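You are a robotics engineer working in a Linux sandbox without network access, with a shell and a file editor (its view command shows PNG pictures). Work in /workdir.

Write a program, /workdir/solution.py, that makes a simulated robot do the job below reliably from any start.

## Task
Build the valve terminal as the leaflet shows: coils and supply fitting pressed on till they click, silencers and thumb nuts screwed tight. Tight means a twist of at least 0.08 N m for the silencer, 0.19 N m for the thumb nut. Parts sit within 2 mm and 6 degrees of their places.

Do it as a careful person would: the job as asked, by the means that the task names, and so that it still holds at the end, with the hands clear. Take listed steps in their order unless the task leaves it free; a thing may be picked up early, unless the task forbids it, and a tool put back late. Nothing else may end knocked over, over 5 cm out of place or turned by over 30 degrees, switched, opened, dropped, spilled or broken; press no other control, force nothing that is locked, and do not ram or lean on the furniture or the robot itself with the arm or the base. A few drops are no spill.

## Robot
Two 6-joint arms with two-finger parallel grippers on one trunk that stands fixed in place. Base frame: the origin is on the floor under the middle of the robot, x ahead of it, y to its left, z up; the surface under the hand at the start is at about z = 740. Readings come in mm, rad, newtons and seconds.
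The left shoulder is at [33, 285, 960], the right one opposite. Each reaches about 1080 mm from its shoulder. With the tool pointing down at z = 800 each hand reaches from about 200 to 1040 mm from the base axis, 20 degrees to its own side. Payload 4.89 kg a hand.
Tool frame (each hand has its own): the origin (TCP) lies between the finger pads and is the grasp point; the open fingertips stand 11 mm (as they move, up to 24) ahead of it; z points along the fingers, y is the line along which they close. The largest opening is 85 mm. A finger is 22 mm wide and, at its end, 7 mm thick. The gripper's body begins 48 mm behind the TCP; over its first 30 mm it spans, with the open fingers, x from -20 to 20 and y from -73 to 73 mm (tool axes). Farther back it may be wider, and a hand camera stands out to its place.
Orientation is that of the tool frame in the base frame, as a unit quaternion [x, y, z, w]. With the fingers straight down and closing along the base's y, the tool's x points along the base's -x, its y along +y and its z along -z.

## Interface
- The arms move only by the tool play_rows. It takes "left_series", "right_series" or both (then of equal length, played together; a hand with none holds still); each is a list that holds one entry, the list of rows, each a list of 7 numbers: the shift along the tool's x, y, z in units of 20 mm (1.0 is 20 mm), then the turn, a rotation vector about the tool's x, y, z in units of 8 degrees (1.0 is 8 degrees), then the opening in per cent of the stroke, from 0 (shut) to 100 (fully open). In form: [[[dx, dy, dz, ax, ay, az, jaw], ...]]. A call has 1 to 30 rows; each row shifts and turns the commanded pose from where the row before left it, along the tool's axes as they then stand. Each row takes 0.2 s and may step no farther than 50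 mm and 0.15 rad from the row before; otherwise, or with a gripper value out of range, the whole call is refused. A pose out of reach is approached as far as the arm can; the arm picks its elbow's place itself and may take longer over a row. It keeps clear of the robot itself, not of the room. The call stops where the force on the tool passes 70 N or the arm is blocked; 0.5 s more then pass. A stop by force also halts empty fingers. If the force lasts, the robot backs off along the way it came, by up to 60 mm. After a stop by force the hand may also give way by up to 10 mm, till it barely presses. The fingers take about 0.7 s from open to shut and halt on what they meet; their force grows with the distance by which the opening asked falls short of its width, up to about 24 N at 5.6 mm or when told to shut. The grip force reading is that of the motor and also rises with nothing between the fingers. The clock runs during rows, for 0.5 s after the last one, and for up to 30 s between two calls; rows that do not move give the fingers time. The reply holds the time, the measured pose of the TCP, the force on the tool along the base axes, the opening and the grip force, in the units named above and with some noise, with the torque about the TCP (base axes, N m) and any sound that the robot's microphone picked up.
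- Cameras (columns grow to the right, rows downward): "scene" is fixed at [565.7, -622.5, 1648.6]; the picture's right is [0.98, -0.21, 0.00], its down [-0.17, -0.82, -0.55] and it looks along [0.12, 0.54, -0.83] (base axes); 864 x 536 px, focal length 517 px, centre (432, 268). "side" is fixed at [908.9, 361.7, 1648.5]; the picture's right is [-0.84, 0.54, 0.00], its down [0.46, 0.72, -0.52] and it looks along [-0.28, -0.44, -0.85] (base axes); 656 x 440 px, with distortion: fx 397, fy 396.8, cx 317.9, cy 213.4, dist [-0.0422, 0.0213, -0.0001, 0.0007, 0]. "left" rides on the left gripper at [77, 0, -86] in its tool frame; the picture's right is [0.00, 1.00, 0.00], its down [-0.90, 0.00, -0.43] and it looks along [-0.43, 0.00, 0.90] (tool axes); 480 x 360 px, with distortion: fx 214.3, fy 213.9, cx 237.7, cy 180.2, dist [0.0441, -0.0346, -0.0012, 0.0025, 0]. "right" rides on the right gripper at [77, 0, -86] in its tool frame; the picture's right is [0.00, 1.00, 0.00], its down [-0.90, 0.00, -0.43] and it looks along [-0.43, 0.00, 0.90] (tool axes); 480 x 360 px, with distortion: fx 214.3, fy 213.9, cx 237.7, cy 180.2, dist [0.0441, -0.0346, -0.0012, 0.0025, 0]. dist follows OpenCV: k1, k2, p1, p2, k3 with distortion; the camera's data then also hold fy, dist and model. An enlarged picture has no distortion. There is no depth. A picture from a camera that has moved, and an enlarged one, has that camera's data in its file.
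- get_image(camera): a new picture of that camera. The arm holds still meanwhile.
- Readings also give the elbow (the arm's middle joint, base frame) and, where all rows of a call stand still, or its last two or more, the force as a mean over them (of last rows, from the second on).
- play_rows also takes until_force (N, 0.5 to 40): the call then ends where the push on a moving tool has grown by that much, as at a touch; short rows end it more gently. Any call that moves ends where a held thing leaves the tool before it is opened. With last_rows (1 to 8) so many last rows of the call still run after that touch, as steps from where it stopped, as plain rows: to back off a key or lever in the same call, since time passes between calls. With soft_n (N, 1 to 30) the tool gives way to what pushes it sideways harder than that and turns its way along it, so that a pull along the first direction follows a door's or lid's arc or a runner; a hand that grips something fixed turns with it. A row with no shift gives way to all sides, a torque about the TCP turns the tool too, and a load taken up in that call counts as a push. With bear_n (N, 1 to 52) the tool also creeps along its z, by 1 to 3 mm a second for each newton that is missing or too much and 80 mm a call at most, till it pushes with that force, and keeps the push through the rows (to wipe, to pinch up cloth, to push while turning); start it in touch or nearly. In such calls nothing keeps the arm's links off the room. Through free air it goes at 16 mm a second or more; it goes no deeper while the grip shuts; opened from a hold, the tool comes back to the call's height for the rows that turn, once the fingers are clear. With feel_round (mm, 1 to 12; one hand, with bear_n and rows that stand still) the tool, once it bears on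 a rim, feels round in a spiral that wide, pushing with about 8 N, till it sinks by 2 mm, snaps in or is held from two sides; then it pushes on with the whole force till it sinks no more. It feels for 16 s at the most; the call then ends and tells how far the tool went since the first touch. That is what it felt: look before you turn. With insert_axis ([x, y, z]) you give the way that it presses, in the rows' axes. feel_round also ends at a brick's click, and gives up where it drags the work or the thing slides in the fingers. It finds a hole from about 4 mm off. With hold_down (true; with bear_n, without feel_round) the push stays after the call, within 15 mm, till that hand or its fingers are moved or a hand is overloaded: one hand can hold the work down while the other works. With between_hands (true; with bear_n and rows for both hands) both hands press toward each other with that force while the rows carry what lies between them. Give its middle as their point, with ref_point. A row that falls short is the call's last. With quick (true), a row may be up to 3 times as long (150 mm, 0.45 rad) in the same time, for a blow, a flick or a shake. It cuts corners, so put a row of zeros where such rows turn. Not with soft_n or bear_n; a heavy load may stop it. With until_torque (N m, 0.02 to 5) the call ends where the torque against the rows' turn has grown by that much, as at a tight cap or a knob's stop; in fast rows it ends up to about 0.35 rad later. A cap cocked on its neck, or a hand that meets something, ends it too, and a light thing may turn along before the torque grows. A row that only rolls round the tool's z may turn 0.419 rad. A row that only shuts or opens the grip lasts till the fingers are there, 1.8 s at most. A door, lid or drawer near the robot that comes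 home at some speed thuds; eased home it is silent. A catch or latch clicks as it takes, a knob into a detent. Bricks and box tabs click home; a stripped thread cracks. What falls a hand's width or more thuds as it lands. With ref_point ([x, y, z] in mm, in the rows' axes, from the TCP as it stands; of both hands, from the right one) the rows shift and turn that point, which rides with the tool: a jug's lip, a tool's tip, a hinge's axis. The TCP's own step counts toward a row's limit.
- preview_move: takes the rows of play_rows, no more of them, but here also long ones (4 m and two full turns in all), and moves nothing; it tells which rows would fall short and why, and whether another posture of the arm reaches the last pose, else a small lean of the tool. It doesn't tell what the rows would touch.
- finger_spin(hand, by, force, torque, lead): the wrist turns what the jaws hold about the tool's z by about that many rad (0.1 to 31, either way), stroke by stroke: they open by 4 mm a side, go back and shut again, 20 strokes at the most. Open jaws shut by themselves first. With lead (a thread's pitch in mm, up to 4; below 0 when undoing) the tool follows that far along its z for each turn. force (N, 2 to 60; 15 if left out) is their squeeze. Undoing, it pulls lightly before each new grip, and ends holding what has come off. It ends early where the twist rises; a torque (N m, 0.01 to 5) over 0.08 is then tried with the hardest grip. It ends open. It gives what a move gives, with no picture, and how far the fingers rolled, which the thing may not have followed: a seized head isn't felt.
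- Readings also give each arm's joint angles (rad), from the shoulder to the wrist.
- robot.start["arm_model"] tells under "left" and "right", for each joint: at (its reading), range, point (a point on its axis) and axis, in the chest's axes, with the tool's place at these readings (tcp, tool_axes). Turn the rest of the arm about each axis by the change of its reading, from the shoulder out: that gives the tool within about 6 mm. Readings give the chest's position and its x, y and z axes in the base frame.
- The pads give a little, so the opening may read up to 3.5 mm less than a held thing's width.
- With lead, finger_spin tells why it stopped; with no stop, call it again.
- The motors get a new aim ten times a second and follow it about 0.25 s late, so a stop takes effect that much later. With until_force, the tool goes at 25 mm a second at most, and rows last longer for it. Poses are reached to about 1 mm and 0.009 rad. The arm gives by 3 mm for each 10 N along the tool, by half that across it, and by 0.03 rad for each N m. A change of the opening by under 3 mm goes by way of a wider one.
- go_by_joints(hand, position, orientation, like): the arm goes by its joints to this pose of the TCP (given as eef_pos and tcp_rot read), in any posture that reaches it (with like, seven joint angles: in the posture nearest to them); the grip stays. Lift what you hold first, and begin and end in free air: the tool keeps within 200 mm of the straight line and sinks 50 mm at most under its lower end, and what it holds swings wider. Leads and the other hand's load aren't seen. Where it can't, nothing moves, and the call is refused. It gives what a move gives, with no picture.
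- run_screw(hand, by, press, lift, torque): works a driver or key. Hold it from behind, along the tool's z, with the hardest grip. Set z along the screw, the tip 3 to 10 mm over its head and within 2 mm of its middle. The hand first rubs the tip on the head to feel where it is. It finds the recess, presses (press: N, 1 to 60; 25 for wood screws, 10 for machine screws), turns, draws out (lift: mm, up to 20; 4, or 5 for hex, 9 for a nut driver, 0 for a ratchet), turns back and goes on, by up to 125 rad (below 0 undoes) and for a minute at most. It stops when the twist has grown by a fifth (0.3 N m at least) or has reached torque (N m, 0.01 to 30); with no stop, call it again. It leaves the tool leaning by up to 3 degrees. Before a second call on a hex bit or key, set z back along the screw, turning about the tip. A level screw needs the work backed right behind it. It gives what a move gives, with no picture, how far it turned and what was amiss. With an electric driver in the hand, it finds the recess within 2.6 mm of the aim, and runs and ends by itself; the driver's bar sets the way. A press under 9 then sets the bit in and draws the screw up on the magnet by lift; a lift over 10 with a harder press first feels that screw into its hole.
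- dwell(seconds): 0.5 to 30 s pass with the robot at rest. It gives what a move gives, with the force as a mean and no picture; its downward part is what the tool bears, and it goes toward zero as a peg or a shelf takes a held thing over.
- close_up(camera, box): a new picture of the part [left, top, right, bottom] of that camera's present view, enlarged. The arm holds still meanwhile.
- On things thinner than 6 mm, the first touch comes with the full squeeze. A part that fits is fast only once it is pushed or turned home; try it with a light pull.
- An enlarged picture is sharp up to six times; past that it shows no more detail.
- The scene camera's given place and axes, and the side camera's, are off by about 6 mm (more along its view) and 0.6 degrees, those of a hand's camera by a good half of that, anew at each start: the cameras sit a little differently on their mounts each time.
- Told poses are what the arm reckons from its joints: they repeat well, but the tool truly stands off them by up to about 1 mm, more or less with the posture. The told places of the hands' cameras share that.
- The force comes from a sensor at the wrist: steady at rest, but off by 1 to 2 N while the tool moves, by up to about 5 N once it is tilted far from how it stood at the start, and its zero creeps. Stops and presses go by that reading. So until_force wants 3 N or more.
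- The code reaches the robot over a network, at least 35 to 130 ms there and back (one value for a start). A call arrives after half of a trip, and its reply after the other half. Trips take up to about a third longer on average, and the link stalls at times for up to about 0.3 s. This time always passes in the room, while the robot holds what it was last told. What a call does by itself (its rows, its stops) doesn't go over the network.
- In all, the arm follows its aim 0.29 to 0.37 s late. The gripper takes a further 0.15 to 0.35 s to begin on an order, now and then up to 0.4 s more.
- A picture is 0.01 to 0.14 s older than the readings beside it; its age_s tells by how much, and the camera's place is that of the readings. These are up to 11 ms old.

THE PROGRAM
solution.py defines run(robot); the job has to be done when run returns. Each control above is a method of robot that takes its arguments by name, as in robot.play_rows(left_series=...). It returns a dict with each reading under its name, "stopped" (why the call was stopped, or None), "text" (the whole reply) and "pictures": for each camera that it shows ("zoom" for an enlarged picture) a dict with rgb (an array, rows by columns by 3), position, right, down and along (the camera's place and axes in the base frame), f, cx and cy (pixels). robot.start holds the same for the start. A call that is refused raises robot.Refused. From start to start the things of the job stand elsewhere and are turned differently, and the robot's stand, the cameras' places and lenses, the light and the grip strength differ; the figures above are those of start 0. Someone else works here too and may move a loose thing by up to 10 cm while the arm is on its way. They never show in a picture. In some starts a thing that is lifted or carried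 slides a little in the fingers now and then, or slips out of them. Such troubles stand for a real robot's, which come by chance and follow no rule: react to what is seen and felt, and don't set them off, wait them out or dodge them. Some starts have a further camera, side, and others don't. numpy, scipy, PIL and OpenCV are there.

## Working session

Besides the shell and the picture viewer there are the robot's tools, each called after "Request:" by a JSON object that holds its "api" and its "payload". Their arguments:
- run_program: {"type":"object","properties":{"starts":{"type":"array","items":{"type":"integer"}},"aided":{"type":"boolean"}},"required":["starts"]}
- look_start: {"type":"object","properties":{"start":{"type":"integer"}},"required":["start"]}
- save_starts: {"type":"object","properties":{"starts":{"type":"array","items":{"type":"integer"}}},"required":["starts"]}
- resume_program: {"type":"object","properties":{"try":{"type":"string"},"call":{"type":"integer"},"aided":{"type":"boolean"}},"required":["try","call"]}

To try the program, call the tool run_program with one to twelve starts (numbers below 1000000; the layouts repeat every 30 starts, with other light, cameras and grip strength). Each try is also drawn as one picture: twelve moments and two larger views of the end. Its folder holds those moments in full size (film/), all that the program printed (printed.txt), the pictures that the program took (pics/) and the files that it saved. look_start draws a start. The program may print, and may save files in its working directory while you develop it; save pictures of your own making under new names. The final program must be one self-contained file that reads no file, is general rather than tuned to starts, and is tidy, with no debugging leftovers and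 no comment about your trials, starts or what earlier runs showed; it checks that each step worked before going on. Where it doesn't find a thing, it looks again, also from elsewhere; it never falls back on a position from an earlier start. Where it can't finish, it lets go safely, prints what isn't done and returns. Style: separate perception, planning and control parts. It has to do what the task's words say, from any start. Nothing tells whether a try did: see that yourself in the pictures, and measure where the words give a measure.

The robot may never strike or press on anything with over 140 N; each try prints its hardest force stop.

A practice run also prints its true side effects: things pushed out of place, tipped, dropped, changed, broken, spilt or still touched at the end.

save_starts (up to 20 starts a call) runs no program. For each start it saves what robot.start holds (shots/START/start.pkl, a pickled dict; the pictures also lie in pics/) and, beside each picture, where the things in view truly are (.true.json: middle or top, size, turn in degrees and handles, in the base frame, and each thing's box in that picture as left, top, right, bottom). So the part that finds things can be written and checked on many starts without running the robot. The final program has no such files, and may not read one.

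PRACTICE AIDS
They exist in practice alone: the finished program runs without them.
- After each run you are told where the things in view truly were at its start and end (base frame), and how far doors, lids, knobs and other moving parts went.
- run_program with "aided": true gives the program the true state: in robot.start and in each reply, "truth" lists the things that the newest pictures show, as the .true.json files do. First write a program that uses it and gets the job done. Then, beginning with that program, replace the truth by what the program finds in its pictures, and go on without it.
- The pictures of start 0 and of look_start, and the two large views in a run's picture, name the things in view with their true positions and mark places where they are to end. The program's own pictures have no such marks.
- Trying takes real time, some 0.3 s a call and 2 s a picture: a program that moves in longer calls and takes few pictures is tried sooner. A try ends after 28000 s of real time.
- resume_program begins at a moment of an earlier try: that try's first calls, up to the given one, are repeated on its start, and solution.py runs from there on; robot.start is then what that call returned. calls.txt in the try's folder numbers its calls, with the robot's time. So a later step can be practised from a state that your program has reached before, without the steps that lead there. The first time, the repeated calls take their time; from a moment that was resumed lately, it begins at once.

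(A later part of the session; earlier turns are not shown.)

```bash
cd /workdir; cat dev/src/4a_reach.py dev/src/4b_plan.py dev/src/5_control.py dev/log.py dev/hooks.py
```

```text
# ======================================================================
# PLANNING
# ======================================================================

Posture = namedtuple("Posture", "wrist forward sideways forearm_end stretch roll")


class Kinematics:
    """One arm with its elbow up: where its wrist is for a pose of the tool, and whether it reaches it."""

    def __init__(self, start, hand):
        model = start["arm_model"][hand]
        points, axes = np.array(model["point"]), np.array(model["axis"])
        self.base = np.array(start["chest position"]) + points[0]
        self.hand_length = (np.array(model["tcp"]) - points[5]) @ model["tool_axes"][2]
        self.wrist_length = abs((points[6] - points[5]) @ axes[5])
        self.offset = (points[5] - points[0]) @ axes[1]
        self.length = sum(norm(np.cross(points[b] - points[a], axes[1])) for a, b in ((1, 3), (3, 4)))
        self.roll_limit = np.degrees(model["range"][6][1])

    def posture(self, tool):
        wrist = tool[:3, 3] - self.hand_length * tool[:3, 2]
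        out = wrist - self.base
        bearing = np.arctan2(out[1], out[0]) - np.arcsin(self.offset / np.hypot(out[0], out[1]))
        c, s, (x, y, z) = np.cos(bearing), np.sin(bearing), tool[:3, 2]
        sideways, forward = np.array([-s, c, 0]), unit(np.array([-z * c, -z * s, x * c + y * s]))
        end = wrist - self.wrist_length * forward - self.offset * sideways
        roll = np.degrees(np.arctan2(forward @ tool[:3, 1], -forward @ tool[:3, 0]))
        return Posture(wrist, forward, sideways, end, norm(end - self.base), roll)

    def spare(self, tool):
        """How many mm of reach are left at that pose; below zero if it can't be reached."""
        posture = self.posture(tool)
        if abs(posture.roll) > self.roll_limit - 8 or abs(posture.sideways @ tool[:3, 2]) > 0.88:
            return -1.0
        return self.length - 3 - posture.stretch

    def pulled_in(self, tool):
        """The pose, moved level toward the shoulder as far as reach demands."""
        posture = self.posture(tool)
        out = posture.forearm_end - self.base
        excess = norm(out[:2]) - np.sqrt((self.length - 2) ** 2 - out[2] ** 2)
        return shift(*(-max(0.0, excess) * unit(out[:2]))) @ tool

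    def between(self, start, end, share):
        """A pose on the straight way, with the wrist rolling through the range that it has."""
        z = unit((1 - share) * start[:3, 2] + share * end[:3, 2])
        tool = make_pose((1 - share) * start[:3, 3] + share * end[:3, 3], np.c_[z, z, z])
        forward = self.posture(tool).forward
        tool[:3, :3] = np.c_[-forward, np.cross(forward, z), z]
        return tool @ turn("z", (1 - share) * self.posture(start).roll + share * self.posture(end).roll)

    def line(self, start, end, stride, degrees=7.0):
        """Poses from start to end, at most stride mm and so many degrees apart."""
        a, b = self.posture(start), self.posture(end)
        swing = angle_between(start[:3, 2], end[:3, 2])
        twist = b.roll - a.roll - wrapped(heading(b.sideways) - heading(a.sideways))
        count = int(max(norm(end[:3, 3] - start[:3, 3]) / stride, np.hypot(swing, twist) / degrees)) + 1
        return [self.between(start, end, (i + 1) / count) for i in range(count - 1)] + [end]


class Relief:
    """How high things stand over each square mm round the manifold."""

    SIZE = np.array([850, 1400])

    def __init__(self, bench, things, ground=None):
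        self.corner = bench[:2, 3] - (350, 700)
        self.maps = {0: np.full(self.SIZE, BENCH_Z, np.float32) if ground is None else ground.maps[0].copy()}
        for body, pose in things:
            for solid in body.solids:
                self.add(Body([solid]), pose)

    def add(self, body, pose):
        corners = apply(pose, body.corners)[:, :2] - self.corner
        low, high = (np.int32(np.clip(bound, 0, self.SIZE)) for bound in (corners.min(0), corners.max(0) + 1))
        points = grid(*(np.arange(a, b) + 0.5 + c for a, b, c in zip(low, high, self.corner)), [BENCH_Z])
        eye = apply(pose, body.middle) + 1e5 * UP
        rays = unit(points - eye)
        tops = eye[2] + rays[:, 2] * body.cast(apply(inverse(pose), eye), rays @ pose[:3, :3])[0]
        window = self.maps[0][low[0]:high[0], low[1]:high[1]]
        window[:] = np.maximum(window, tops.reshape(window.shape))

    def headroom(self, points, margin):
        """How far the points stay above everything within margin mm of them."""
        if margin not in self.maps:
            self.maps[margin] = cv2.dilate(self.maps[0], disc(margin) if margin < 10 else np.ones((2 * margin + 1,) * 2))
        i, j = np.clip(points[:, :2] - self.corner, 0, self.SIZE - 1).astype(int).T
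        return np.min(points[:, 2] - self.maps[margin][i, j])

    def clears(self, tool, opening, margin, above=-1.5):
        """Whether the fingers and the hand keep off everything."""
        return (self.headroom(apply(tool, finger_points(round(opening))), margin) > above and
                self.headroom(apply(tool, HAND.skin), max(margin, 10)) > max(above, 4))

    def free_spots(self, bench):
        """Places on this workstation's bare bench, each with how far it is to the next thing."""
        room = cv2.distanceTransform(np.uint8(self.maps[0] < BENCH_Z + 1), cv2.DIST_L2, 3)
        points = apply(bench, grid(np.arange(-185, 150, 12), np.arange(-330, 380, 12), [0]))
        return points, room[tuple(np.int32(points[:, :2] - self.corner).T)]


class World:
    """What is known to be on the bench."""

    def __init__(self, manifold, leaflet):
        self.manifold, self.leaflet, self.bench, self.parts = manifold, leaflet, bench_under(manifold), []
        self.fixed = [Placed(MANIFOLD, manifold), *(Placed(body, self.bench) for body in (RACKS, MARKINGS, NEXT_STATION))]
        for pose in (leaflet, self.bench @ NEXT_LEAFLET):
            self.fixed += [Placed(LEAFLET, pose), Placed(LEAFLET_FOOT, pose @ inverse(LEAFLET_LEAN))]
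        self.ground = Relief(self.bench, self.fixed)

    def things(self, *but):
        return [*self.fixed, *(part.placed for part in self.parts if part not in but)]

    def relief(self, *but):
        return Relief(self.bench, [part.placed for part in self.parts if part not in but], self.ground)


@lru_cache(maxsize=None)
def finger_points(opening):
    points = fingers(opening).skin
    return points[points[:, 2] > -47]


def reaches(kinematics, relief, tool, spare=0.0):
    """Whether the arm gets there with its wrist joints well clear of everything."""
    posture = kinematics.posture(tool)
    joints = np.array([posture.wrist, posture.wrist - kinematics.wrist_length * posture.forward, posture.forearm_end])
    own_side = tool[1, 3] * np.sign(kinematics.base[1]) > -250
    return own_side and kinematics.spare(tool) > spare and relief.headroom(joints, 50) > 65


def raised(pose, height):
    return shift(0, 0, height) @ pose


def route(kinematics, relief, start, end, opening, load):
    """Poses that lead up from start, across with room to spare, and down to end. load: points that ride along."""
    points = np.concatenate([finger_points(round(opening))[::3], load])

    def roomy(tool):
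        return (apply(tool, points)[:, 2].min() > BENCH_Z + 46 and relief.headroom(apply(tool, points), 16) > 10 and
                relief.headroom(apply(tool, HAND.skin), 16) > 10 and reaches(kinematics, relief, tool, -2))

    for height in min(start[2, 3], end[2, 3]) + np.arange(0, 400, 12):
        over_start, over_end = (raised(pose, max(0, height - pose[2, 3])) for pose in (start, end))
        if all(roomy(kinematics.pulled_in(pose)) for pose in [over_start, *kinematics.line(over_start, over_end, 20)]):
            legs = [kinematics.line(start, over_start, 25), [over_start], kinematics.line(over_start, over_end, 40),
                    [over_end], kinematics.line(over_end, end, 25)]
            return [kinematics.pulled_in(pose) for leg in legs for pose in leg]
    return None


def viewpoint(kinematics, relief, target, distance, yaw, slant, aside=14):
    """A pose of the tool from which its camera sees the target past the fingers, as near as can be to that
    yaw and that slant from the vertical; aside is the angle between the tool and the line of sight."""
    choices = itertools.product(range(-120, 121, 15), range(0, 43, 6), (0, 8))
    for more_yaw, more_slant, less_aside in sorted(choices, key=lambda c: abs(c[0]) / 3 + c[1] + 0.7 * c[2]):
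        tool = pointing_down(yaw + more_yaw, slant + more_slant - aside + less_aside)
        sight = (tool @ turn("y", less_aside - aside))[:3, 2]
        tool[:3, 3] = target - distance * sight - tool[:3, :3] @ CAMERA_MOUNT[:3, 3]
        if reaches(kinematics, relief, tool, 3) and relief.clears(tool, FULL_OPENING, 16, 30):
            return tool
    return None


# pose: the part's, with the turn about its axis that the grasp is for. exact: the pads lie flat on the part.
Grasp = namedtuple("Grasp", "pose tool width opening exact cost")
Transfer = namedtuple("Transfer", "arm grasp target final cost")


def tilt(pose):
    return angle_between(pose[:3, 2], UP)


def variants(kind, pose):
    """The poses in which the part looks just the same."""
    period = kind.rests[0].period
    if period == 0 and 45 < tilt(pose) < 135:
        return [pose @ turn("z", heading(-pose[2, :3]))]
    return [pose @ turn("z", spin) for spin in range(0, 360, period or 15)]


def tools_for(grip, pose, exact):
    """Poses of the tool for that grip, with their costs."""
    up = pose[:3, 2] if tilt(pose) < 30 and exact else UP
    along = unit(np.cross(pose[:3, :3] @ grip.axis, up))
    frame = make_pose(apply(pose, grip.middle), np.c_[along, np.cross(up, along), up])
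    offsets = (0,) if tilt(pose) < 30 else (0, -6, 6)
    for side, pitch, offset in itertools.product((0, 180), range(-60, 61, 10), offsets):
        pad_depth = 5 + 6 * (abs(np.sin(np.radians(pitch))) + np.cos(np.radians(pitch)))
        tool = frame @ shift(offset, 0, pad_depth - grip.bite) @ pointing_down(side, pitch)
        yield tool @ shift(0, 0, 11 - tip_reach(grip.width)), 0.4 * abs(pitch) + 3 * abs(offset)


def grasps(kind, pose, relief):
    """All grasps of a part at that pose for which the fingers have room."""
    for variant, (rank, grip) in itertools.product(variants(kind, pose), enumerate(kind.grips)):
        slope = abs(variant[2, :3] @ grip.axis)
        exact = slope < 0.15 and grip.axis.max() == 1
        for tool, cost in tools_for(grip, variant, exact) if slope < 0.9 else ():
            for crowding, (gap, margin) in enumerate(((7, 5), (5, 3), (3.5, 2), (2.5, 1))):
                opening = min(FULL_OPENING, grip.width + 2 * gap)
                if relief.clears(tool, grip.width, margin) and relief.clears(tool, opening, margin):
                    cost += 4 * rank + 3 * crowding ** 2 + 20 * (not exact)
                    yield Grasp(variant, tool, grip.width, opening, exact, cost)
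                    break


def carried(grasp, target):
    """The pose of the tool when the grasped part is at the target."""
    return target @ inverse(grasp.pose) @ grasp.tool


def strain(kinematics, tool):
    """A cost for a stretched arm and a wrist that is rolled far."""
    return 6 * ramp(kinematics.spare(tool), 50, 0) + abs(kinematics.posture(tool).roll) / 60


def reachable_grasps(part, relief, arms):
    """(cost, arm, grasp), best first; a grasp near to where the hand is now comes a little cheaper."""
    options = []
    for grasp, arm in itertools.product(grasps(part.kind, part.pose, relief), arms):
        if reaches(arm.kinematics, relief, grasp.tool) and arm.kinematics.spare(raised(grasp.tool, 25)) > 0:
            way = norm(grasp.tool[:2, 3] - arm.aim[:2, 3]) / 150 + norm(grasp.tool[:3, 0] - arm.aim[:3, 0]) * 2
            options.append((grasp.cost + strain(arm.kinematics, grasp.tool) + way, arm, grasp))
    return sorted(options, key=lambda option: option[0])


def plan_direct(part, goal, relief, arms, most_lean):
    """The best transfer that takes the part straight to its goal, or None."""
    best = None
    for cost, arm, grasp in reachable_grasps(part, relief, arms):
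        lean = angle_between(grasp.tool[:3, 2], -grasp.pose[:3, 2])
        if not grasp.exact or lean > most_lean or (best and cost > best.cost):
            continue
        for target in variants(part.kind, goal):
            tool = carried(grasp, target)
            total = cost + strain(arm.kinematics, tool) + 0.3 * lean
            if best and total > best.cost or not reaches(arm.kinematics, relief, raised(tool, 45)):
                continue
            for crowding, margin in enumerate((5, 3, 1)):
                if all(relief.clears(tool, grasp.width + gap, margin) for gap in (0, 3)):
                    if not best or total + 2 * crowding < best.cost:
                        best = Transfer(arm, grasp, target, True, total + 2 * crowding)
                    break
    return best


def relay_spots(part, goal, relief, arms, bench):
    """Free spots that the arm nearer to the goal reaches with ease, best first, each with a cost."""
    builder = min((arm.kinematics for arm in arms), key=lambda kinematics: norm(kinematics.base - goal[:3, 3]))
    points, room = relief.free_spots(bench)
    spare = np.array([builder.spare(shift(*point) @ raised(pointing_down(), 80)) for point in points])
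    usable = (room > 24) & (spare > 0) & (points[:, 1] * np.sign(builder.base[1]) > -220)
    points, room = points[usable], room[usable]
    costs = 40 * ramp(room, 55, 24) + (norm(points - part.middle) + norm(points - goal[:3, 3])) / 60
    spots = []
    for index in np.argsort(costs):
        if all(norm(points[index] - spot) > 35 for spot, _ in spots):
            spots.append((points[index], costs[index]))
    return spots


def plan_relay(part, spots, relief, arms, is_handy):
    """A transfer to one of the spots: upright and handy if that can be done, else nearer to upright,
    else just as the part lies, away from what hems it in or props it up. None if there is none."""
    body, upright = part.kind.body, part.kind.rests[0]
    halfway = [rest for rest in part.kind.rests if abs(tilt(rest.turn) - 90) < 1 and tilt(part.pose) > 135]
    as_it_lies = Rest(make_pose((0, 0, 0), variants(part.kind, part.pose)[0][:3, :3]), 0, 360)
    options = sorted(itertools.product(reachable_grasps(part, relief, arms)[:150], enumerate(spots)),
                     key=lambda option: option[0][0] + option[1][1][1])
    for rest in (upright, *halfway, as_it_lies):
        turns = [resting(body, rest, yaw, np.zeros(3)) for yaw in range(0, 360, 30)]

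        @lru_cache(maxsize=None)
        def suits(spot_number, turn_number):
            pose = shift(*spots[spot_number][0][:2]) @ turns[turn_number]
            return relief.headroom(apply(pose, body.skin), 10) > -0.5 and (rest is not upright or is_handy(pose))

        for (cost, arm, grasp), (spot_number, (spot, _)) in options:
            sample = carried(grasp, turns[0])
            if abs(sample[2, 1]) > 0.15 or tilt(sample) < 118:
                continue
            targets = [shift(*spot[:2]) @ pose for pose in turns]
            for turn_number in np.argsort([strain(arm.kinematics, carried(grasp, target)) for target in targets]):
                tool = carried(grasp, targets[turn_number])
                if (reaches(arm.kinematics, relief, tool, 20) and relief.clears(tool, grasp.width + 6, 5) and
                        suits(spot_number, turn_number)):
                    return Transfer(arm, grasp, targets[turn_number], False, cost)
    return None


def plan_set_down(part, hold, arm, spots, relief):
    """Where to put a part that is held but can't be built in: upright if that can be done, else as it hangs."""
    axes = make_pose((0, 0, 0), part.pose[:3, :3])
    righting = np.radians(tilt(axes)) * unit(np.cross(axes[:3, 2], UP))
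    for way_up, (spot, _), yaw in itertools.product((moved(axes, [0, 0, 0, *righting]), axes), spots,
                                                    (0, 30, -30, 60, -60, 90, -90)):
        target = resting(part.kind.body, Rest(way_up, 0, 360), yaw, spot)
        tool = target @ inverse(hold)
        if (reaches(arm.kinematics, relief, tool, 20) and relief.clears(raised(tool, 2), arm.opening + 8, 5) and
                relief.headroom(apply(target, part.kind.body.skin), 10) > -0.5):
            return target
    return None


# ======================================================================
# CONTROL
# ======================================================================

class Trouble(Exception):
    """A step didn't work as planned."""


class Lost(Exception):
    """The job can't be finished."""


class Arm:
    """One arm with its gripper and its camera."""

    def __init__(self, robot, hand):
        self.robot, self.hand, self.reply = robot, hand, robot.start
        self.kinematics, self.camera = Kinematics(robot.start, hand), Camera()
        self.lens = robot.start["pictures"][hand]
        self.aim, self.jaw, self.sounds = self.tool, FULL_OPENING, ""
        self.side = np.sign(self.kinematics.base[1])
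        self.home = shift(450, 520 * self.side, 1050) @ pointing_down()

    @property
    def tool(self):
        axes = Rotation.from_quat(self.reply[f"{self.hand}_tcp_rot"]).as_matrix()
        return make_pose(self.reply[f"{self.hand}_eef_pos"], axes)

    @property
    def opening(self):
        return self.reply[f"{self.hand}_gripper_width"]

    @property
    def holding(self):
        return self.jaw == 0 and self.opening > 2.5

    @property
    def clicked(self):
        return "snap" in self.sounds or "click" in self.sounds

    def note(self, reply):
        self.reply = reply
        self.sounds += "".join(line for line in reply["text"].splitlines() if line.startswith("heard"))

    def rows(self, poses):
        """The rows that take the aim through these poses."""
        rows, at = [], self.aim
        for pose in poses:
            step = step_between(at, pose)
            count = int(max(norm(step[:3]) / 48, norm(step[3:]) / 0.145)) + 1
            for _ in range(count):
                local = step.reshape(2, 3) @ at[:3, :3] / count
                rows.append([*(local[0] / 20).tolist(), *(np.degrees(local[1]) / 8).tolist(),
                             float(100 * self.jaw / FULL_OPENING)])
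                at = moved(at, step / count)
        return rows

    def play(self, poses, **options):
        """Moves the aim through the poses. Returns why the move was stopped, or None."""
        rows = self.rows(poses)
        for first in range(0, len(rows), 30):
            self.note(self.robot.play_rows(**{f"{self.hand}_series": [rows[first:first + 30]]}, **options))
            if self.reply["stopped"]:
                self.aim = self.tool
                return self.reply["stopped"]
        self.aim = poses[-1]
        return None

    def follow(self, poses):
        """Moves through free air and comes to rest."""
        stopped = self.play([*poses, poses[-1]])
        self.aim = self.tool
        error = step_between(self.tool, poses[-1])
        if stopped or norm(error[:3]) > 8 or norm(error[3:]) > 0.06:
            raise Trouble(f"the {self.hand} hand didn't get to its place ({stopped or 'it fell short'})")

    def go(self, pose, stride=40.0):
        self.follow([self.kinematics.pulled_in(p) for p in self.kinematics.line(self.aim, pose, stride)])

    def trim(self, pose):
        """Takes out what a move has left of the way to the pose."""
        for _ in range(3):
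            error = step_between(self.tool, pose)
            if np.abs(error[:3]).max() < 0.6 and np.abs(error[3:]).max() < 0.006:
                break
            self.aim = self.tool
            self.play([pose, pose])
        self.aim = self.tool

    def lift(self, height):
        steps = [step for step in (4, 12, 25, 45, 70, 100) if step < height - 5] + [height]
        self.follow([self.kinematics.pulled_in(raised(self.aim, step)) for step in steps])

    def lower(self, depth, force, stride=1.5):
        """Goes straight down by that much, or till the push has grown by that force. Tells whether it has."""
        steps = np.linspace(0, depth, int(abs(depth) / stride) + 2)[1:]
        return bool(self.play([raised(self.aim, -step) for step in steps], until_force=force))

    def set_jaw(self, opening):
        self.jaw = float(np.clip(opening, 0, FULL_OPENING))
        self.play([self.aim])

    def spin(self, angle, torque, pitch):
        """Screws in what is between the fingers. Tells whether the twist rose to that torque."""
        self.note(self.robot.finger_spin(hand=self.hand, by=angle, force=20, torque=torque, lead=pitch))
        self.aim, self.jaw = self.tool, self.opening
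        return "rose to the torque" in (self.reply["stopped"] or "")

    def photograph(self, points, margin=0.0):
        """An enlarged picture of the points and so many mm around them."""
        local = apply(inverse(self.tool @ self.camera.mount), points)
        depth = np.maximum(local[:, 2:], 20)
        pixels = local[:, :2] / depth * self.lens["f"] + (self.lens["cx"], self.lens["cy"])
        size, border = np.array(self.lens["rgb"].shape[1::-1]), margin * self.lens["f"] / depth
        low, high = np.clip((pixels - border).min(0), 0, size), np.clip((pixels + border).max(0), 0, size)
        half = size * max(1 / 6, *((high - low) / size)) / 2
        middle = np.clip((low + high) / 2, half, size - half)
        corners = [int(round(value)) for value in (*(middle - half), *(middle + half))]
        picture = self.robot.close_up(camera=self.hand, box=corners)["pictures"]["zoom"]
        return View(picture, self.opening, self.camera)



# ---- dev logging ----
import pickle, time as _time, traceback
np.set_printoptions(precision=2, suppress=True, linewidth=200)
_LOG = open('log.txt', 'w', buffering=1)
def log(*a): print(*[round(float(x), 2) if isinstance(x, (float, np.floating)) else x for x in a], file=_LOG)
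def sb(a, b): return step_between(a, b) * [1, 1, 1, 57.3, 57.3, 57.3]
class Spy:
    def __init__(s, r): s.r, s.start, s.Refused, s.n, s.t0 = r, r.start, r.Refused, 0, _time.time()
    def __getattr__(s, name):
        def call(**k):
            try: rep = getattr(s.r, name)(**k)
            except Exception as e: log('REFUSED', name, e); raise
            s.n += 1; s.last = rep
            h = k.get('hand') or k.get('camera') or ('left' if 'left_series' in k else 'right')
            if name not in ('close_up', 'get_image'):
                opts = {a: b for a, b in k.items() if 'series' not in a and a != 'hand'}
                extra = [l for l in rep['text'].split('\n') if l.strip() and not l.startswith(('left_', 'right_', 'time', 'chest', 'left joints', 'right joints'))]
                extra = [l.replace('the force on the tool changed by as much as was asked', 'FORCE').replace("; the commanded pose now lies on the row's line, as far along as the tool got", '').replace(' (left hand)', '').replace(' (right hand)', '') for l in extra]
                rows = k.get(h + '_series', [[]])[0]
                log(f"   #{s.n} {rep['time']:.0f}s {h[0]} {name if name != 'play_rows' else len(rows)}", opts or '', np.array(rep[h + '_eef_pos']), 'F', np.array(rep[h + '_wrist_force']), 'Tz', rep[h + '_torque'][2], 'w', rep[h + '_gripper_width'], ' / '.join(extra)[:260])
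            return rep
        return call
_N = [0]
def snap(tag, v, things, others=()):
    im = cv2.resize(np.ascontiguousarray(v.rgb[:, :, ::-1]), None, fx=1.5, fy=1.5, interpolation=cv2.INTER_CUBIC)
    for body, pose in things:
        o = visible_outline(v, body, pose, [t for t in others if t.body is not body or not np.allclose(t.pose, pose, atol=5)])
        if len(o.points) > 2:
            m = match_edges(v, o, pose, .8); h = m.strength * ramp(np.abs(misfit(v, m, pose)) / (0.8 + 0.25 * m.scale), 2, 1)
            for q, k in zip((v.project(apply(pose, o.points)) + .5) * 1.5 - .5, h): cv2.circle(im, tuple(np.int32(q * 16)), 18, (255 * (1 - k), 255 * k, 255 * (1 - k)), -1, cv2.LINE_AA, 4)
    _N[0] += 1; cv2.imwrite(f'd{_N[0]:03d}_{tag}.jpg', im)

# ---- dev hooks ----
import builtins as _b
def print(*a, file=None):
    if file is None: _b.print('!!', *a, file=_LOG)
    else: _b.print(*a, file=file)
_last = {}
def _wrap(owner, name, after=None, before=None):
    real = owner[name] if isinstance(owner, dict) else getattr(owner, name)
    def f(*a, **k):
        c = before(*a, **k) if before else None
        r = real(*a, **k)
        if after: after(r, c, *a, **k)
        return r
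    owner.__setitem__(name, f) if isinstance(owner, dict) else setattr(owner, name, f)
def _fit(r, c, body, pose, views, *a, **k): _last.update(fit=(body, pose, r, views))
_wrap(globals(), 'fit', _fit)
_wrap(Arm, 'photograph', lambda r, c, *a, **k: _last.update(view=r))
def _keep(tag, v, body, pose, others=()):
    snap(tag, v, [Placed(body, pose)], others)
    name = [k.name for k in _KINDS.values() if k.body is body]
    pickle.dump((dict(rgb=v.rgb, f=v.f, centre=v.centre, tool=v.tool, opening=v.opening), (v.camera.mount, v.camera.tint, v.camera.level), name, pose), open(f'd{_N[0]:03d}_{tag}.pkl', 'wb'))
_KINDS = {k.name: k for k in [SUPPLY_FITTING, SILENCERS, SEAL_PLATES, *VALVES.values(), COILS, CLAMP_BAR, THUMB_NUTS]}
def _look(r, c, cell, arm, p): _keep('look', _last['view'], *p.placed, cell.world.things(p)); log(f'look d{_N[0]}', p.kind.name, p.middle, 'moved', sb(c, p.pose), 'tilt', tilt(p.pose), 'score', p.score)
_wrap(Cell, 'look_at', _look, lambda cell, arm, p: p.pose)
def _hold(r, c, body, hold, v): _keep('hold', v, body, v.tool @ r[0]); log(f'hold d{_N[0]}', sb(hold, r[0]), r[1])
_wrap(globals(), 'measure_hold', _hold)
def _loc(r, c, cell, arm, base, *a):
    b, p, res, vs = _last['fit']; _keep('base', vs[0], b, res[0], cell.world.things()); log(f'base d{_N[0]}', sb(p, res[0]), res[1])
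_wrap(Cell, 'locate', _loc)
_confirm = Job.confirm
def _conf(job, arm, part, *a):
    try: return _confirm(job, arm, part, *a)
    finally:
        b, p, res, vs = _last['fit']; _keep('done', vs[0], b, res[0], job.world.things(part)); log(f'confirm d{_N[0]}', part.kind.name, sb(p, res[0]), res[1])
Job.confirm = _conf
_wrap(Job, 'pick', before=lambda job, p, t: log('pick', p.kind.name, t.arm.hand, 'final' if t.final else f'relay to {t.target[:3, 3]} tilt {tilt(t.target):.0f}', 'w', t.grasp.width, t.grasp.opening, 'lean', 180 - tilt(t.grasp.tool), 'cost', t.cost))
_wrap(Job, 'feel_in', lambda r, c, job, arm, seat, tool: log('in', seat.kind.name, sb(tool, arm.tool), 'calls', job.robot.n - c), lambda job, *a: job.robot.n)
def _found(r, c, views, wanted, *a):
    log('found', len(r), 'of', len(wanted), f'{_time.process_time() - c:.0f}s', *[f'{p.kind.name}{p.middle.round()}t{tilt(p.pose):.0f}s{p.score:.2f}' for p in r if len(r) < 5 or p.score < .6])
    _N[0] += 1; pickle.dump([(dict(rgb=v.rgb, f=v.f, centre=v.centre, tool=v.tool, opening=v.opening), (v.camera.mount, v.camera.tint, v.camera.level)) for v in views], open(f'd{_N[0]:03d}_views.pkl', 'wb'))
_wrap(globals(), 'find_parts', _found, lambda *a: _time.process_time())
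_wrap(Cell, 'calibrate', lambda r, c, cell, arm: log('calibrated', arm.hand, r[:3, 3], sb(CAMERA_MOUNT, arm.camera.mount), _last['fit'][2][1]))
_wrap(Cell, 'read_leaflet', lambda r, c, cell: (log('order', r), _last.update(order=r)))
def _dump(job, *a):
    W = job.world; log(f'== call {job.robot.n} built {len(job.built)} real {_time.time() - job.robot.t0:.0f}s cpu {_time.process_time():.0f}s')
    pickle.dump((W.manifold, W.leaflet, _last['order'], [(p.kind.name, p.pose) for p in job.built], [(p.kind.name, p.pose) for p in job.loose()], [(a.camera.mount, a.camera.tint, a.camera.level, a.jaw) for a in job.cell.arms]), open(f'state{job.robot.n}.pkl', 'wb'))
_wrap(Job, 'persist', before=_dump)
_wrap(Job, 'finish', before=lambda job: job.world and 'order' in _last and _dump(job))
_run = run
RESUME = None
def run(robot):
    robot = Spy(robot)
    if not RESUME: return _run(robot)
    first = pickle.load(open(f"/workdir/shots/{int(RESUME.split('start')[1].split('/')[0]) % 30}/start.pkl", 'rb'))
    robot.start = {**first, **robot.start, 'pictures': first['pictures']}
    M, L, order, built, loose, cams = pickle.load(open('/workdir/runs/' + RESUME, 'rb')); _last['order'] = order
    job = Job(robot); job.cell.world = World(M, L); job.steps = leaflet_steps(order)
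    job.built = [Part(_KINDS[n], p) for n, p in built]; job.world.parts = job.built + [Part(_KINDS[n], p) for n, p in loose]
    for a, c in zip(job.cell.arms, cams): a.camera.mount, a.camera.tint, a.camera.level, a.jaw = c
    try:
        for seat in list(itertools.chain(*job.steps))[len(built):STOP]:
            if seat is job.steps[2][0]: job.persist(job.make_room)
            job.persist(lambda: job.move(*job.choose(seat), seat))
    except Lost as e: print('Giving up', e)
    job.finish()
```

```bash
cd /workdir; grep -v '^   #' runs/010_start0/log.txt | cut -c1-170
```

```text
calibrated right [ 721.77 -104.81  763.57] [-0.23 -0.31 -1.34 -0.08  0.4  -0.46] 0.89
order (5, 6, 7, 5)
calibrated left [ 721.72 -105.69  762.64] [ 0.29 -3.51 -4.94 -0.   -0.1   0.17] 0.89
found 18 of 18 10s
== call 57 built 0 real 116s cpu 15s
look d2 supply fitting [520.41 -49.47 753.11] moved [ 0.45 -0.12 -0.    0.   -0.    3.82] tilt 0.0 score 0.86
pick supply fitting left final w 14 28 lean 0.0 cost 0.93
hold d3 [ 0.31  0.08  0.   -0.16 -0.    0.  ] 0.86
base d4 [-0.06 -1.   -0.23 -0.12 -0.09 -0.31] 0.81
in supply fitting [-0.46  0.26  0.97 -0.13  0.04  0.24] calls 4
base d5 [-0.01 -0.89 -0.   -0.1  -0.02 -0.4 ] 0.81
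confirm d6 supply fitting [ -0.14  -0.06   0.     0.     0.   -12.74] 0.84
== call 76 built 1 real 151s cpu 17s
look d7 silencer [ 679.57 -468.64  761.42] moved [ 0.04 -0.58 -0.    0.   -0.01 -7.21] tilt 0.0 score 0.57
pick silencer right final w 16 30 lean 0.0 cost 0.36
hold d8 [-0.75  0.01  0.01  0.09 -1.57 -0.  ] 0.42
base d9 [ 0.66  0.06 -0.06 -0.12  0.15  0.11] 0.94
in silencer [-0.24 -0.67  3.72 -0.13  0.08 -0.15] calls 4
base d10 [ 0.76 -0.01 -0.61 -0.05  0.14 -0.01] 0.97
confirm d11 silencer [-0.11  0.09 -0.    0.   -0.   -3.62] 0.6
== call 101 built 2 real 246s cpu 19s
look d12 silencer [ 535.51 -184.25  761.43] moved [ 0.57  0.28  0.   -0.   -0.    2.28] tilt 0.01 score 0.62
pick silencer right final w 16 30 lean 0.01 cost 0.19
hold d13 [-0.58 -0.04  0.01 -0.01 -1.32 -0.  ] 0.42
base d14 [ 0.07  0.01 -0.63 -0.14  0.11 -0.04] 0.91
in silencer [-0.48 -0.51  3.55 -0.31 -0.15 -0.16] calls 3
base d15 [-0.39  0.41 -0.25 -0.05  0.12  0.02] 0.95
confirm d16 silencer [-0.06 -0.37 -0.    0.   -0.01 -2.97] 0.69
== call 125 built 3 real 329s cpu 21s
look d17 seal plate [599.09  62.59 742.84] moved [0.48 1.19 0.27 0.41 0.12 0.55] tilt 0.43 score 0.86
pick seal plate right final w 58 72 lean 0.43 cost 2.18
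hold d18 [ 0.77  0.49 -0.09  0.18 -0.13 -0.64] 0.86
base d19 [ 0.12  0.53 -0.27 -0.03  0.06 -0.12] 0.94
in seal plate [ 0.14 -0.39  0.57 -0.07  0.05 -0.07] calls 3
base d20 [ 0.14  0.54 -0.77 -0.25  0.06 -0.03] 0.85
confirm d21 seal plate [-0.12  0.56  0.03  0.01 -0.   -0.16] 0.92
== call 144 built 4 real 348s cpu 23s
look d22 seal plate [590.11 195.49 753.58] moved [-0.22  1.13  1.06  0.39 -0.18  0.22] tilt 0.19 score 0.92
pick seal plate right final w 58 72 lean 0.19 cost 2.16
hold d23 [ 0.69 -0.13  0.01  0.13 -0.06 -0.12] 0.75
base d24 [-0.07  0.72 -0.52 -0.12  0.07 -0.05] 0.82
in seal plate [ 0.2  -1.43  1.06  0.05  0.24  0.12] calls 10
base d25 [-0.2   0.48 -0.74 -0.12  0.09  0.08] 0.74
confirm d26 seal plate [-0.11  0.01  0.04  0.01 -0.    0.09] 0.91
== call 167 built 5 real 370s cpu 24s
look d27 seal plate [706.75 271.09 741.24] moved [ 0.68 -0.09  0.03  0.   -0.   -0.55] tilt 2.58 score 0.92
pick seal plate left final w 20 34 lean 2.58 cost 4.68
hold d28 [ 0.1  -0.07 -0.12 -2.2   0.01 -0.04] 0.95
base d29 [ 0.43 -0.9  -0.54  0.11  0.07 -0.14] 0.83
in seal plate [ 0.09 -0.29 -0.12  0.21 -0.04  0.34] calls 3
base d30 [ 0.38 -1.11 -0.73  0.08  0.16 -0.14] 0.73
confirm d31 seal plate [ 0.27 -0.02  0.04 -0.   -0.01  0.25] 0.95
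== call 187 built 6 real 392s cpu 26s
look d32 seal plate [641.28 144.98 748.59] moved [ 0.29  0.64  0.47  3.18 -0.29 -1.16] tilt 11.87 score 0.92
pick seal plate left final w 20 34 lean 8.15 cost 24.85
hold d33 [ 0.28  0.15  0.07 -0.39  0.4  -0.04] 0.96
base d34 [-0.14 -0.27 -0.37  0.11 -0.07  0.41] 0.63
in seal plate [-0.83 -0.57  0.75 -0.03  0.21 -0.08] calls 6
base d35 [-0.06 -0.38 -0.47  0.16  0.15  0.09] 0.59
confirm d36 seal plate [ 0.37 -0.09  0.03 -0.   -0.01  0.04] 0.92
== call 208 built 7 real 414s cpu 27s
== call 208 built 7 real 416s cpu 29s
look d37 blue valve [903.14 212.25 759.02] moved [-0.02 -0.58  0.54 -1.14  0.42 -0.12] tilt 0.1 score 0.81
pick blue valve left final w 20 34 lean 0.1 cost 0.84
hold d38 [-0.58  0.04 -0.1  -0.18 -0.3  -0.24] 0.83
base d39 [ 0.58 -0.87 -0.01 -0.12  0.05 -0.16] 0.54
in blue valve [-0.85 -0.19 -0.71  0.33  0.14  0.02] calls 2
base d40 [ 0.05 -1.57 -0.35 -0.09  0.18 -0.14] 0.61
confirm d41 blue valve [-0.73  0.79  0.    0.   -0.   -0.13] 0.85
== call 226 built 8 real 435s cpu 30s
look d42 red valve [645.3  -61.07 758.96] moved [ 1.39 -0.8  -2.08  0.27 -0.44  0.04] tilt 0.44 score 0.9
pick red valve left final w 20 30 lean 0.44 cost 10.1
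hold d43 [ 0.66  0.03 -0.02  0.35  0.67  0.18] 0.83
base d44 [-0.46 -1.22 -0.06 -0.   -0.26 -0.41] 0.74
in red valve [-0.37  0.03  0.15  0.14 -0.15 -0.08] calls 2
base d45 [-0.51 -1.49 -0.17 -0.05 -0.22 -0.53] 0.68
confirm d46 red valve [-0.33  0.38  0.   -0.   -0.    0.13] 0.86
== call 241 built 9 real 453s cpu 31s
look d47 gold valve [744.58 151.65 758.51] moved [ 0.64  0.89 -0.86  0.19  0.01 -0.23] tilt 0.28 score 0.85
pick gold valve left final w 20 34 lean 0.28 cost 5.8
hold d48 [ 0.24  0.36 -0.1  -0.8  -0.23 -0.13] 0.86
base d49 [ 0.21  0.02 -0.24  0.04  0.2  -0.23] 0.69
in gold valve [-0.09 -0.39 -1.18  0.25 -0.4  -0.16] calls 2
base d50 [-0.02 -0.35 -0.5   0.01  0.13 -0.24] 0.7
confirm d51 gold valve [-0.62 -0.22 -0.   -0.    0.   -0.16] 0.86
== call 260 built 10 real 473s cpu 32s
look d52 blue valve [820.25 -69.28 759.92] moved [ 0.84  0.57 -0.88  0.45  0.29  0.29] tilt 0.06 score 0.68
pick blue valve right final w 79 85.0 lean 0.06 cost 14.11
hold d53 [-0.14  0.27  0.02 -0.18 -0.38 -0.16] 0.71
base d54 [ 0.59  0.05 -0.3   0.1  -0.   -0.33] 0.93
in blue valve [-0.64 -0.15  0.66 -0.14  0.1   0.01] calls 3
base d55 [ 0.15  0.8  -0.24  0.09 -0.01 -0.24] 0.96
confirm d56 blue valve [-0.94 -0.48  0.02  0.   -0.   -0.03] 0.7
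== call 280 built 11 real 498s cpu 34s
look d57 coil [ 625.34 -168.89  754.3 ] moved [ 0.89  0.16 -0.   -0.01 -0.   -0.29] tilt 0.0 score 0.78
pick coil right final w 20 34 lean 0.0 cost 1.51
hold d58 [-0.62 -0.06  0.07  0.   -0.59 -0.36] 0.84
base d59 [-0.61  0.31  0.67  0.01 -0.02  0.02] 0.85
in coil [ 0.11 -0.18 -0.18 -0.19  0.05  0.29] calls 5
base d60 [ 0.39 -0.83 -0.06 -0.11  0.12  0.11] 0.87
confirm d61 coil [-1.21  1.06  0.01  0.   -0.   -0.03] 0.92
== call 298 built 12 real 522s cpu 35s
look d62 coil [ 744.02 -365.76  754.24] moved [ 0.34  0.29 -0.01  0.   -0.    0.6 ] tilt 0.01 score 0.86
pick coil right final w 20 34 lean 0.01 cost 4.93
hold d63 [-0.22  0.06 -0.01 -0.11 -0.48  0.2 ] 0.83
base d64 [-0.67  0.24  0.72  0.   -0.03  0.01] 0.83
in coil [ 0.06 -0.3  -0.41  0.03 -0.13  0.14] calls 3
base d65 [ 0.27 -0.54 -0.01 -0.04  0.02  0.17] 0.97
confirm d66 coil [-1.14  0.88  0.01 -0.   -0.01  0.1 ] 0.87
== call 317 built 13 real 546s cpu 36s
look d67 coil [ 705.63 -315.57  754.2 ] moved [ 0.43  0.36 -0.01 -0.    0.    0.23] tilt 0.01 score 0.89
pick coil right final w 20 34 lean 9.99 cost 13.94
hold d68 [-0.26 -0.02  0.03 -0.04  0.11 -0.11] 0.59
base d69 [-1.12  0.42  0.25  0.    0.01 -0.24] 0.7
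in coil [ 1.28 -0.48 -0.14  0.21  0.24  0.16] calls 2
base d70 [ 0.05  0.39 -0.11 -0.03  0.12 -0.07] 0.92
confirm d71 coil [-1.19  0.29  0.01 -0.   -0.01 -0.03] 0.84
== call 336 built 14 real 571s cpu 37s
look d72 coil [ 815.03 -237.39  754.3 ] moved [ 0.66  0.19 -0.01 -0.01 -0.   -0.  ] tilt 0.01 score 0.92
pick coil right final w 20 30 lean 0.01 cost 8.69
hold d73 [-0.49 -0.05  0.03 -0.1  -0.41 -0.18] 0.84
base d74 [-0.85  0.26  0.76  0.01 -0.03 -0.17] 0.84
in coil [ 0.18 -0.32 -0.24 -0.24  0.04 -0.05] calls 3
base d75 [ 0.12  0.7   0.09  0.18  0.1  -0.12] 0.86
confirm d76 coil [-1.   -0.29  0.01 -0.   -0.    0.02] 0.87
== call 356 built 15 real 596s cpu 38s
look d77 clamp bar [576.22 -85.23 752.38] moved [ 0.03  0.92 -1.3  -0.17  5.    0.3 ] tilt 1.15 score 0.87
pick clamp bar right final w 16 30 lean 1.15 cost 2.48
hold d78 [ 0.75 -0.08 -0.03 -0.05  0.51  0.4 ] 0.77
base d79 [0. 0. 0. 0. 0. 0.] 0.0
in clamp bar [ 0.73  0.51 -0.84 -0.32 -0.04 -0.14] calls 2
base d80 [0. 0. 0. 0. 0. 0.] 0.0
confirm d81 clamp bar [ 0.09  0.97  0.    0.   -0.   -0.01] 0.84
== call 371 built 16 real 614s cpu 39s
look d82 thumb nut [ 817.14 -312.56  747.09] moved [  0.77   0.32   0.    -0.    -0.   -15.45] tilt 0.0 score 0.87
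pick thumb nut right final w 24.5 38.5 lean 0.0 cost 1.52
hold d83 [ 1.04 -0.13 -0.03 -0.27  1.72 -0.06] 0.82
base d84 [ 0.32 -0.19  0.04  0.03 -0.05 -0.11] 0.79
in thumb nut [-0.15 -0.61  7.12 -0.17 -0.01 -0.13] calls 2
base d85 [ 0.16 -0.36 -0.03  0.08  0.05  0.07] 0.75
confirm d86 thumb nut [ 0.26  0.79 -0.    0.   -0.   -5.24] 0.79
== call 398 built 17 real 772s cpu 41s
look d87 thumb nut [ 691.07 -389.19  747.07] moved [ 1.11  0.25  0.   -0.   -0.   -8.02] tilt 0.0 score 0.84
pick thumb nut right final w 24.5 38.5 lean 0.0 cost 1.24
hold d88 [ 0.23  0.19  0.03 -1.1   0.89  0.23] 0.84
base d89 [-0.26  0.22 -0.19  0.05 -0.01  0.11] 0.79
in thumb nut [-0.18 -0.39  6.79 -0.31 -0.33 -0.06] calls 2
!! Trying again: the thumb nut didn't get tight
look d90 thumb nut [ 719.94 -205.02  811.35] moved [-0.   -0.39 -0.   -0.    0.   -4.23] tilt 0.04 score 0.81
pick thumb nut right final w 24.5 38.5 lean 0.04 cost 1.41
!! Trying again: the right hand didn't get to its place (stopped in row 4 (right hand): the held thing left the tool; the commanded pose is now the measured one)
found 0 of 1 1s
found 1 of 1 5s thumb nut[ 568. -175.  754.]t83s0.58
look d93 thumb nut [ 574.9  -174.83  752.  ] moved [ 6.78  0.45 -0.72 -0.64  7.19 -0.3 ] tilt 90.0 score 0.56
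look d94 thumb nut [ 573.23 -177.4   752.  ] moved [-1.67 -2.43  0.    0.    0.   -1.12] tilt 90.0 score 0.39
found 1 of 1 1s thumb nut[ 493. -373.  750.]t97s0.73
!! Trying again: the thumb nut had been moved
look d96 thumb nut [ 492.83 -393.21  752.45] moved [  0.13 -19.99   2.76  -0.42   1.65   0.45] tilt 98.43 score 0.53
look d97 thumb nut [ 491.11 -392.27  752.45] moved [-1.71  0.81  0.    0.   -0.    1.05] tilt 98.43 score 0.11
found 0 of 1 1s
found 1 of 1 6s thumb nut[ 569. -175.  751.]t83s0.59
!! Trying again: the thumb nut had been moved
look d100 thumb nut [ 566.91 -174.61  750.91] moved [-1.66  0.49 -0.    0.   -0.   -0.27] tilt 82.88 score 0.52
pick thumb nut right relay to [ 614.1  -243.07  751.42] tilt 83 w 24.5 34.5 lean 30.0 cost 33.25
!! Trying again: the right hand didn't get to its place (stopped in row 4 (right hand): the held thing left the tool; the commanded pose is now the measured one)
found 1 of 1 1s thumb nut[ 569. -175.  750.]t81s0.73
look d102 thumb nut [ 579.67 -174.71  752.  ] moved [10.76  0.33  3.54  5.67  9.26  0.01] tilt 90.0 score 0.56
look d103 thumb nut [ 578.19 -176.67  752.  ] moved [ 5.53 -9.05  0.    0.   -0.   89.88] tilt 90.0 score 0.42
found 1 of 1 1s thumb nut[ 494. -356.  760.]t99s0.71
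!! Trying again: the thumb nut had been moved
look d105 thumb nut [ 494.92 -356.53  759.92] moved [ 0.73 -1.02  0.   -0.    0.    0.78] tilt 98.68 score 0.13
found 0 of 1 0s
found 1 of 1 8s thumb nut[ 568. -176.  755.]t83s0.58
!! Trying again: the thumb nut had been moved
look d108 thumb nut [ 569.1  -174.49  755.12] moved [ 1.31  1.03 -0.   -0.   -0.   -0.16] tilt 82.72 score 0.39
found 1 of 1 3s thumb nut[570. -40. 752.]t90s0.55
!! Trying again: the thumb nut had been moved
look d110 thumb nut [569.79 -37.59 752.01] moved [ 0.09  3.95  0.    0.    0.   -9.11] tilt 90.0 score 0.45
found 1 of 1 2s thumb nut[ 493. -243.  756.]t97s0.57
!! Trying again: the thumb nut had been moved
look d112 thumb nut [ 490.05 -240.81  755.72] moved [-3.12  1.21 -0.    0.   -0.    4.35] tilt 96.79 score 0.12
found 1 of 1 0s thumb nut[ 693. -267.  752.]t90s0.54
!! Trying again: the thumb nut had been moved
!! Giving up: too many tries have failed
== call 540 built 17 real 1307s cpu 104s
!! Not done: thumb nut.
```

```bash
cd /workdir; grep -v '^   #' runs/010_start4/log.txt | cut -c1-200; cat runs/010_start4/printed.txt | head
```

```text
calibrated right [721.13  -4.79 763.17] [ 2.14 -3.12  3.24  0.29  0.02  0.04] 0.87
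order (5, 6, 7, 5)
calibrated left [720.75  -4.44 762.49] [-1.34 -2.7  -1.2   0.19  0.23  0.08] 0.89
found 18 of 18 21s
== call 57 built 0 real 126s cpu 27s
look d2 supply fitting [815.45 -86.4  752.91] moved [ 0.16 -0.52 -0.   -0.   -0.   12.07] tilt 0.0 score 0.82
pick supply fitting right final w 14 28 lean 0.0 cost 0.95
!! Trying again: the fingers missed the supply fitting
look d3 supply fitting [813.22 -88.08 752.91] moved [-2.44 -0.89 -0.    0.   -0.    1.35] tilt 0.51 score 0.01
found 1 of 1 0s supply fitting[887. -78. 747.]t90s0.61
!! Trying again: the supply fitting had been moved
look d5 supply fitting [887.44 -78.23 746.93] moved [ 0.28 -0.21  0.    0.   -0.   -0.18] tilt 90.0 score 0.7
pick supply fitting right relay to [835.21 -36.09 746.95] tilt 90 w 14 28 lean 0.0 cost 3.47
hold d6 [-0.96  0.41  0.03 -0.01  1.07  0.71] 0.64
look d7 supply fitting [847.92 -34.1  746.67] moved [-0.59  0.88  0.    0.   -0.    0.33] tilt 89.81 score 0.67
pick supply fitting right relay to [835.21 -24.13 746.87] tilt 90 w 14 28 lean 0.0 cost 1.34
hold d8 [-0.74  0.15  0.03 -0.    1.27  0.35] 0.72
look d9 supply fitting [847.63 -24.68 746.48] moved [-0.56 -1.99  0.    0.   -0.    0.07] tilt 90.06 score 0.68
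pick supply fitting right relay to [835.2  -12.07 746.97] tilt 90 w 14 28 lean 0.0 cost 1.83
hold d10 [-0.82  0.13  0.03  0.01  0.64  0.38] 0.7
look d11 supply fitting [847.74 -16.08 746.21] moved [-0.31 -5.26 -0.    0.   -0.   -0.8 ] tilt 90.68 score 0.68
pick supply fitting right relay to [835.18 -11.94 747.25] tilt 91 w 14 28 lean 0.0 cost 2.36
hold d12 [-0.87  0.17  0.01  0.   -0.16  0.07] 0.67
look d13 supply fitting [847.52 -10.17 746.24] moved [-1.03  0.09 -0.    0.   -0.   -0.14] tilt 90.52 score 0.67
pick supply fitting right relay to [835.18   0.11 747.18] tilt 91 w 14 28 lean 0.0 cost 2.63
hold d14 [-1.38  0.33  0.01  0.    0.05  0.75] 0.68
look d15 supply fitting [846.5    0.83 745.92] moved [-1.14 -0.41  0.    0.   -0.    0.26] tilt 90.57 score 0.7
pick supply fitting right relay to [836.28  18.63 747.21] tilt 91 w 14 28 lean 0.0 cost 3.14
hold d16 [-1.14  0.07  0.04  0.01 -0.64  0.09] 0.66
look d17 supply fitting [847.39  14.05 746.26] moved [-1.26  0.41  0.   -0.   -0.    0.27] tilt 90.43 score 0.72
pick supply fitting right relay to [853.47  37.11 747.14] tilt 90 w 14 28 lean 0.0 cost 4.32
hold d18 [-0.16  0.4  -0.02  0.   -0.32  0.16] 0.63
look d19 supply fitting [846.86  26.89 746.48] moved [-1.43  1.01  0.01 -0.    0.    0.22] tilt 90.18 score 0.78
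pick supply fitting right relay to [620.13 -10.82 740.  ] tilt 0 w 14 28 lean 30.0 cost 12.81
hold d20 [ 0.38  0.32 -0.09  0.06  0.8   0.26] 0.74
!! Giving up: too many tries have failed
== call 177 built 0 real 306s cpu 45s
!! Not done: supply fitting, silencer, silencer, seal plate, seal plate, seal plate, seal plate, blue valve, red valve, gold valve, blue valve, coil, coil, coil, coil, clamp bar, thumb nut, thumb nut.
```

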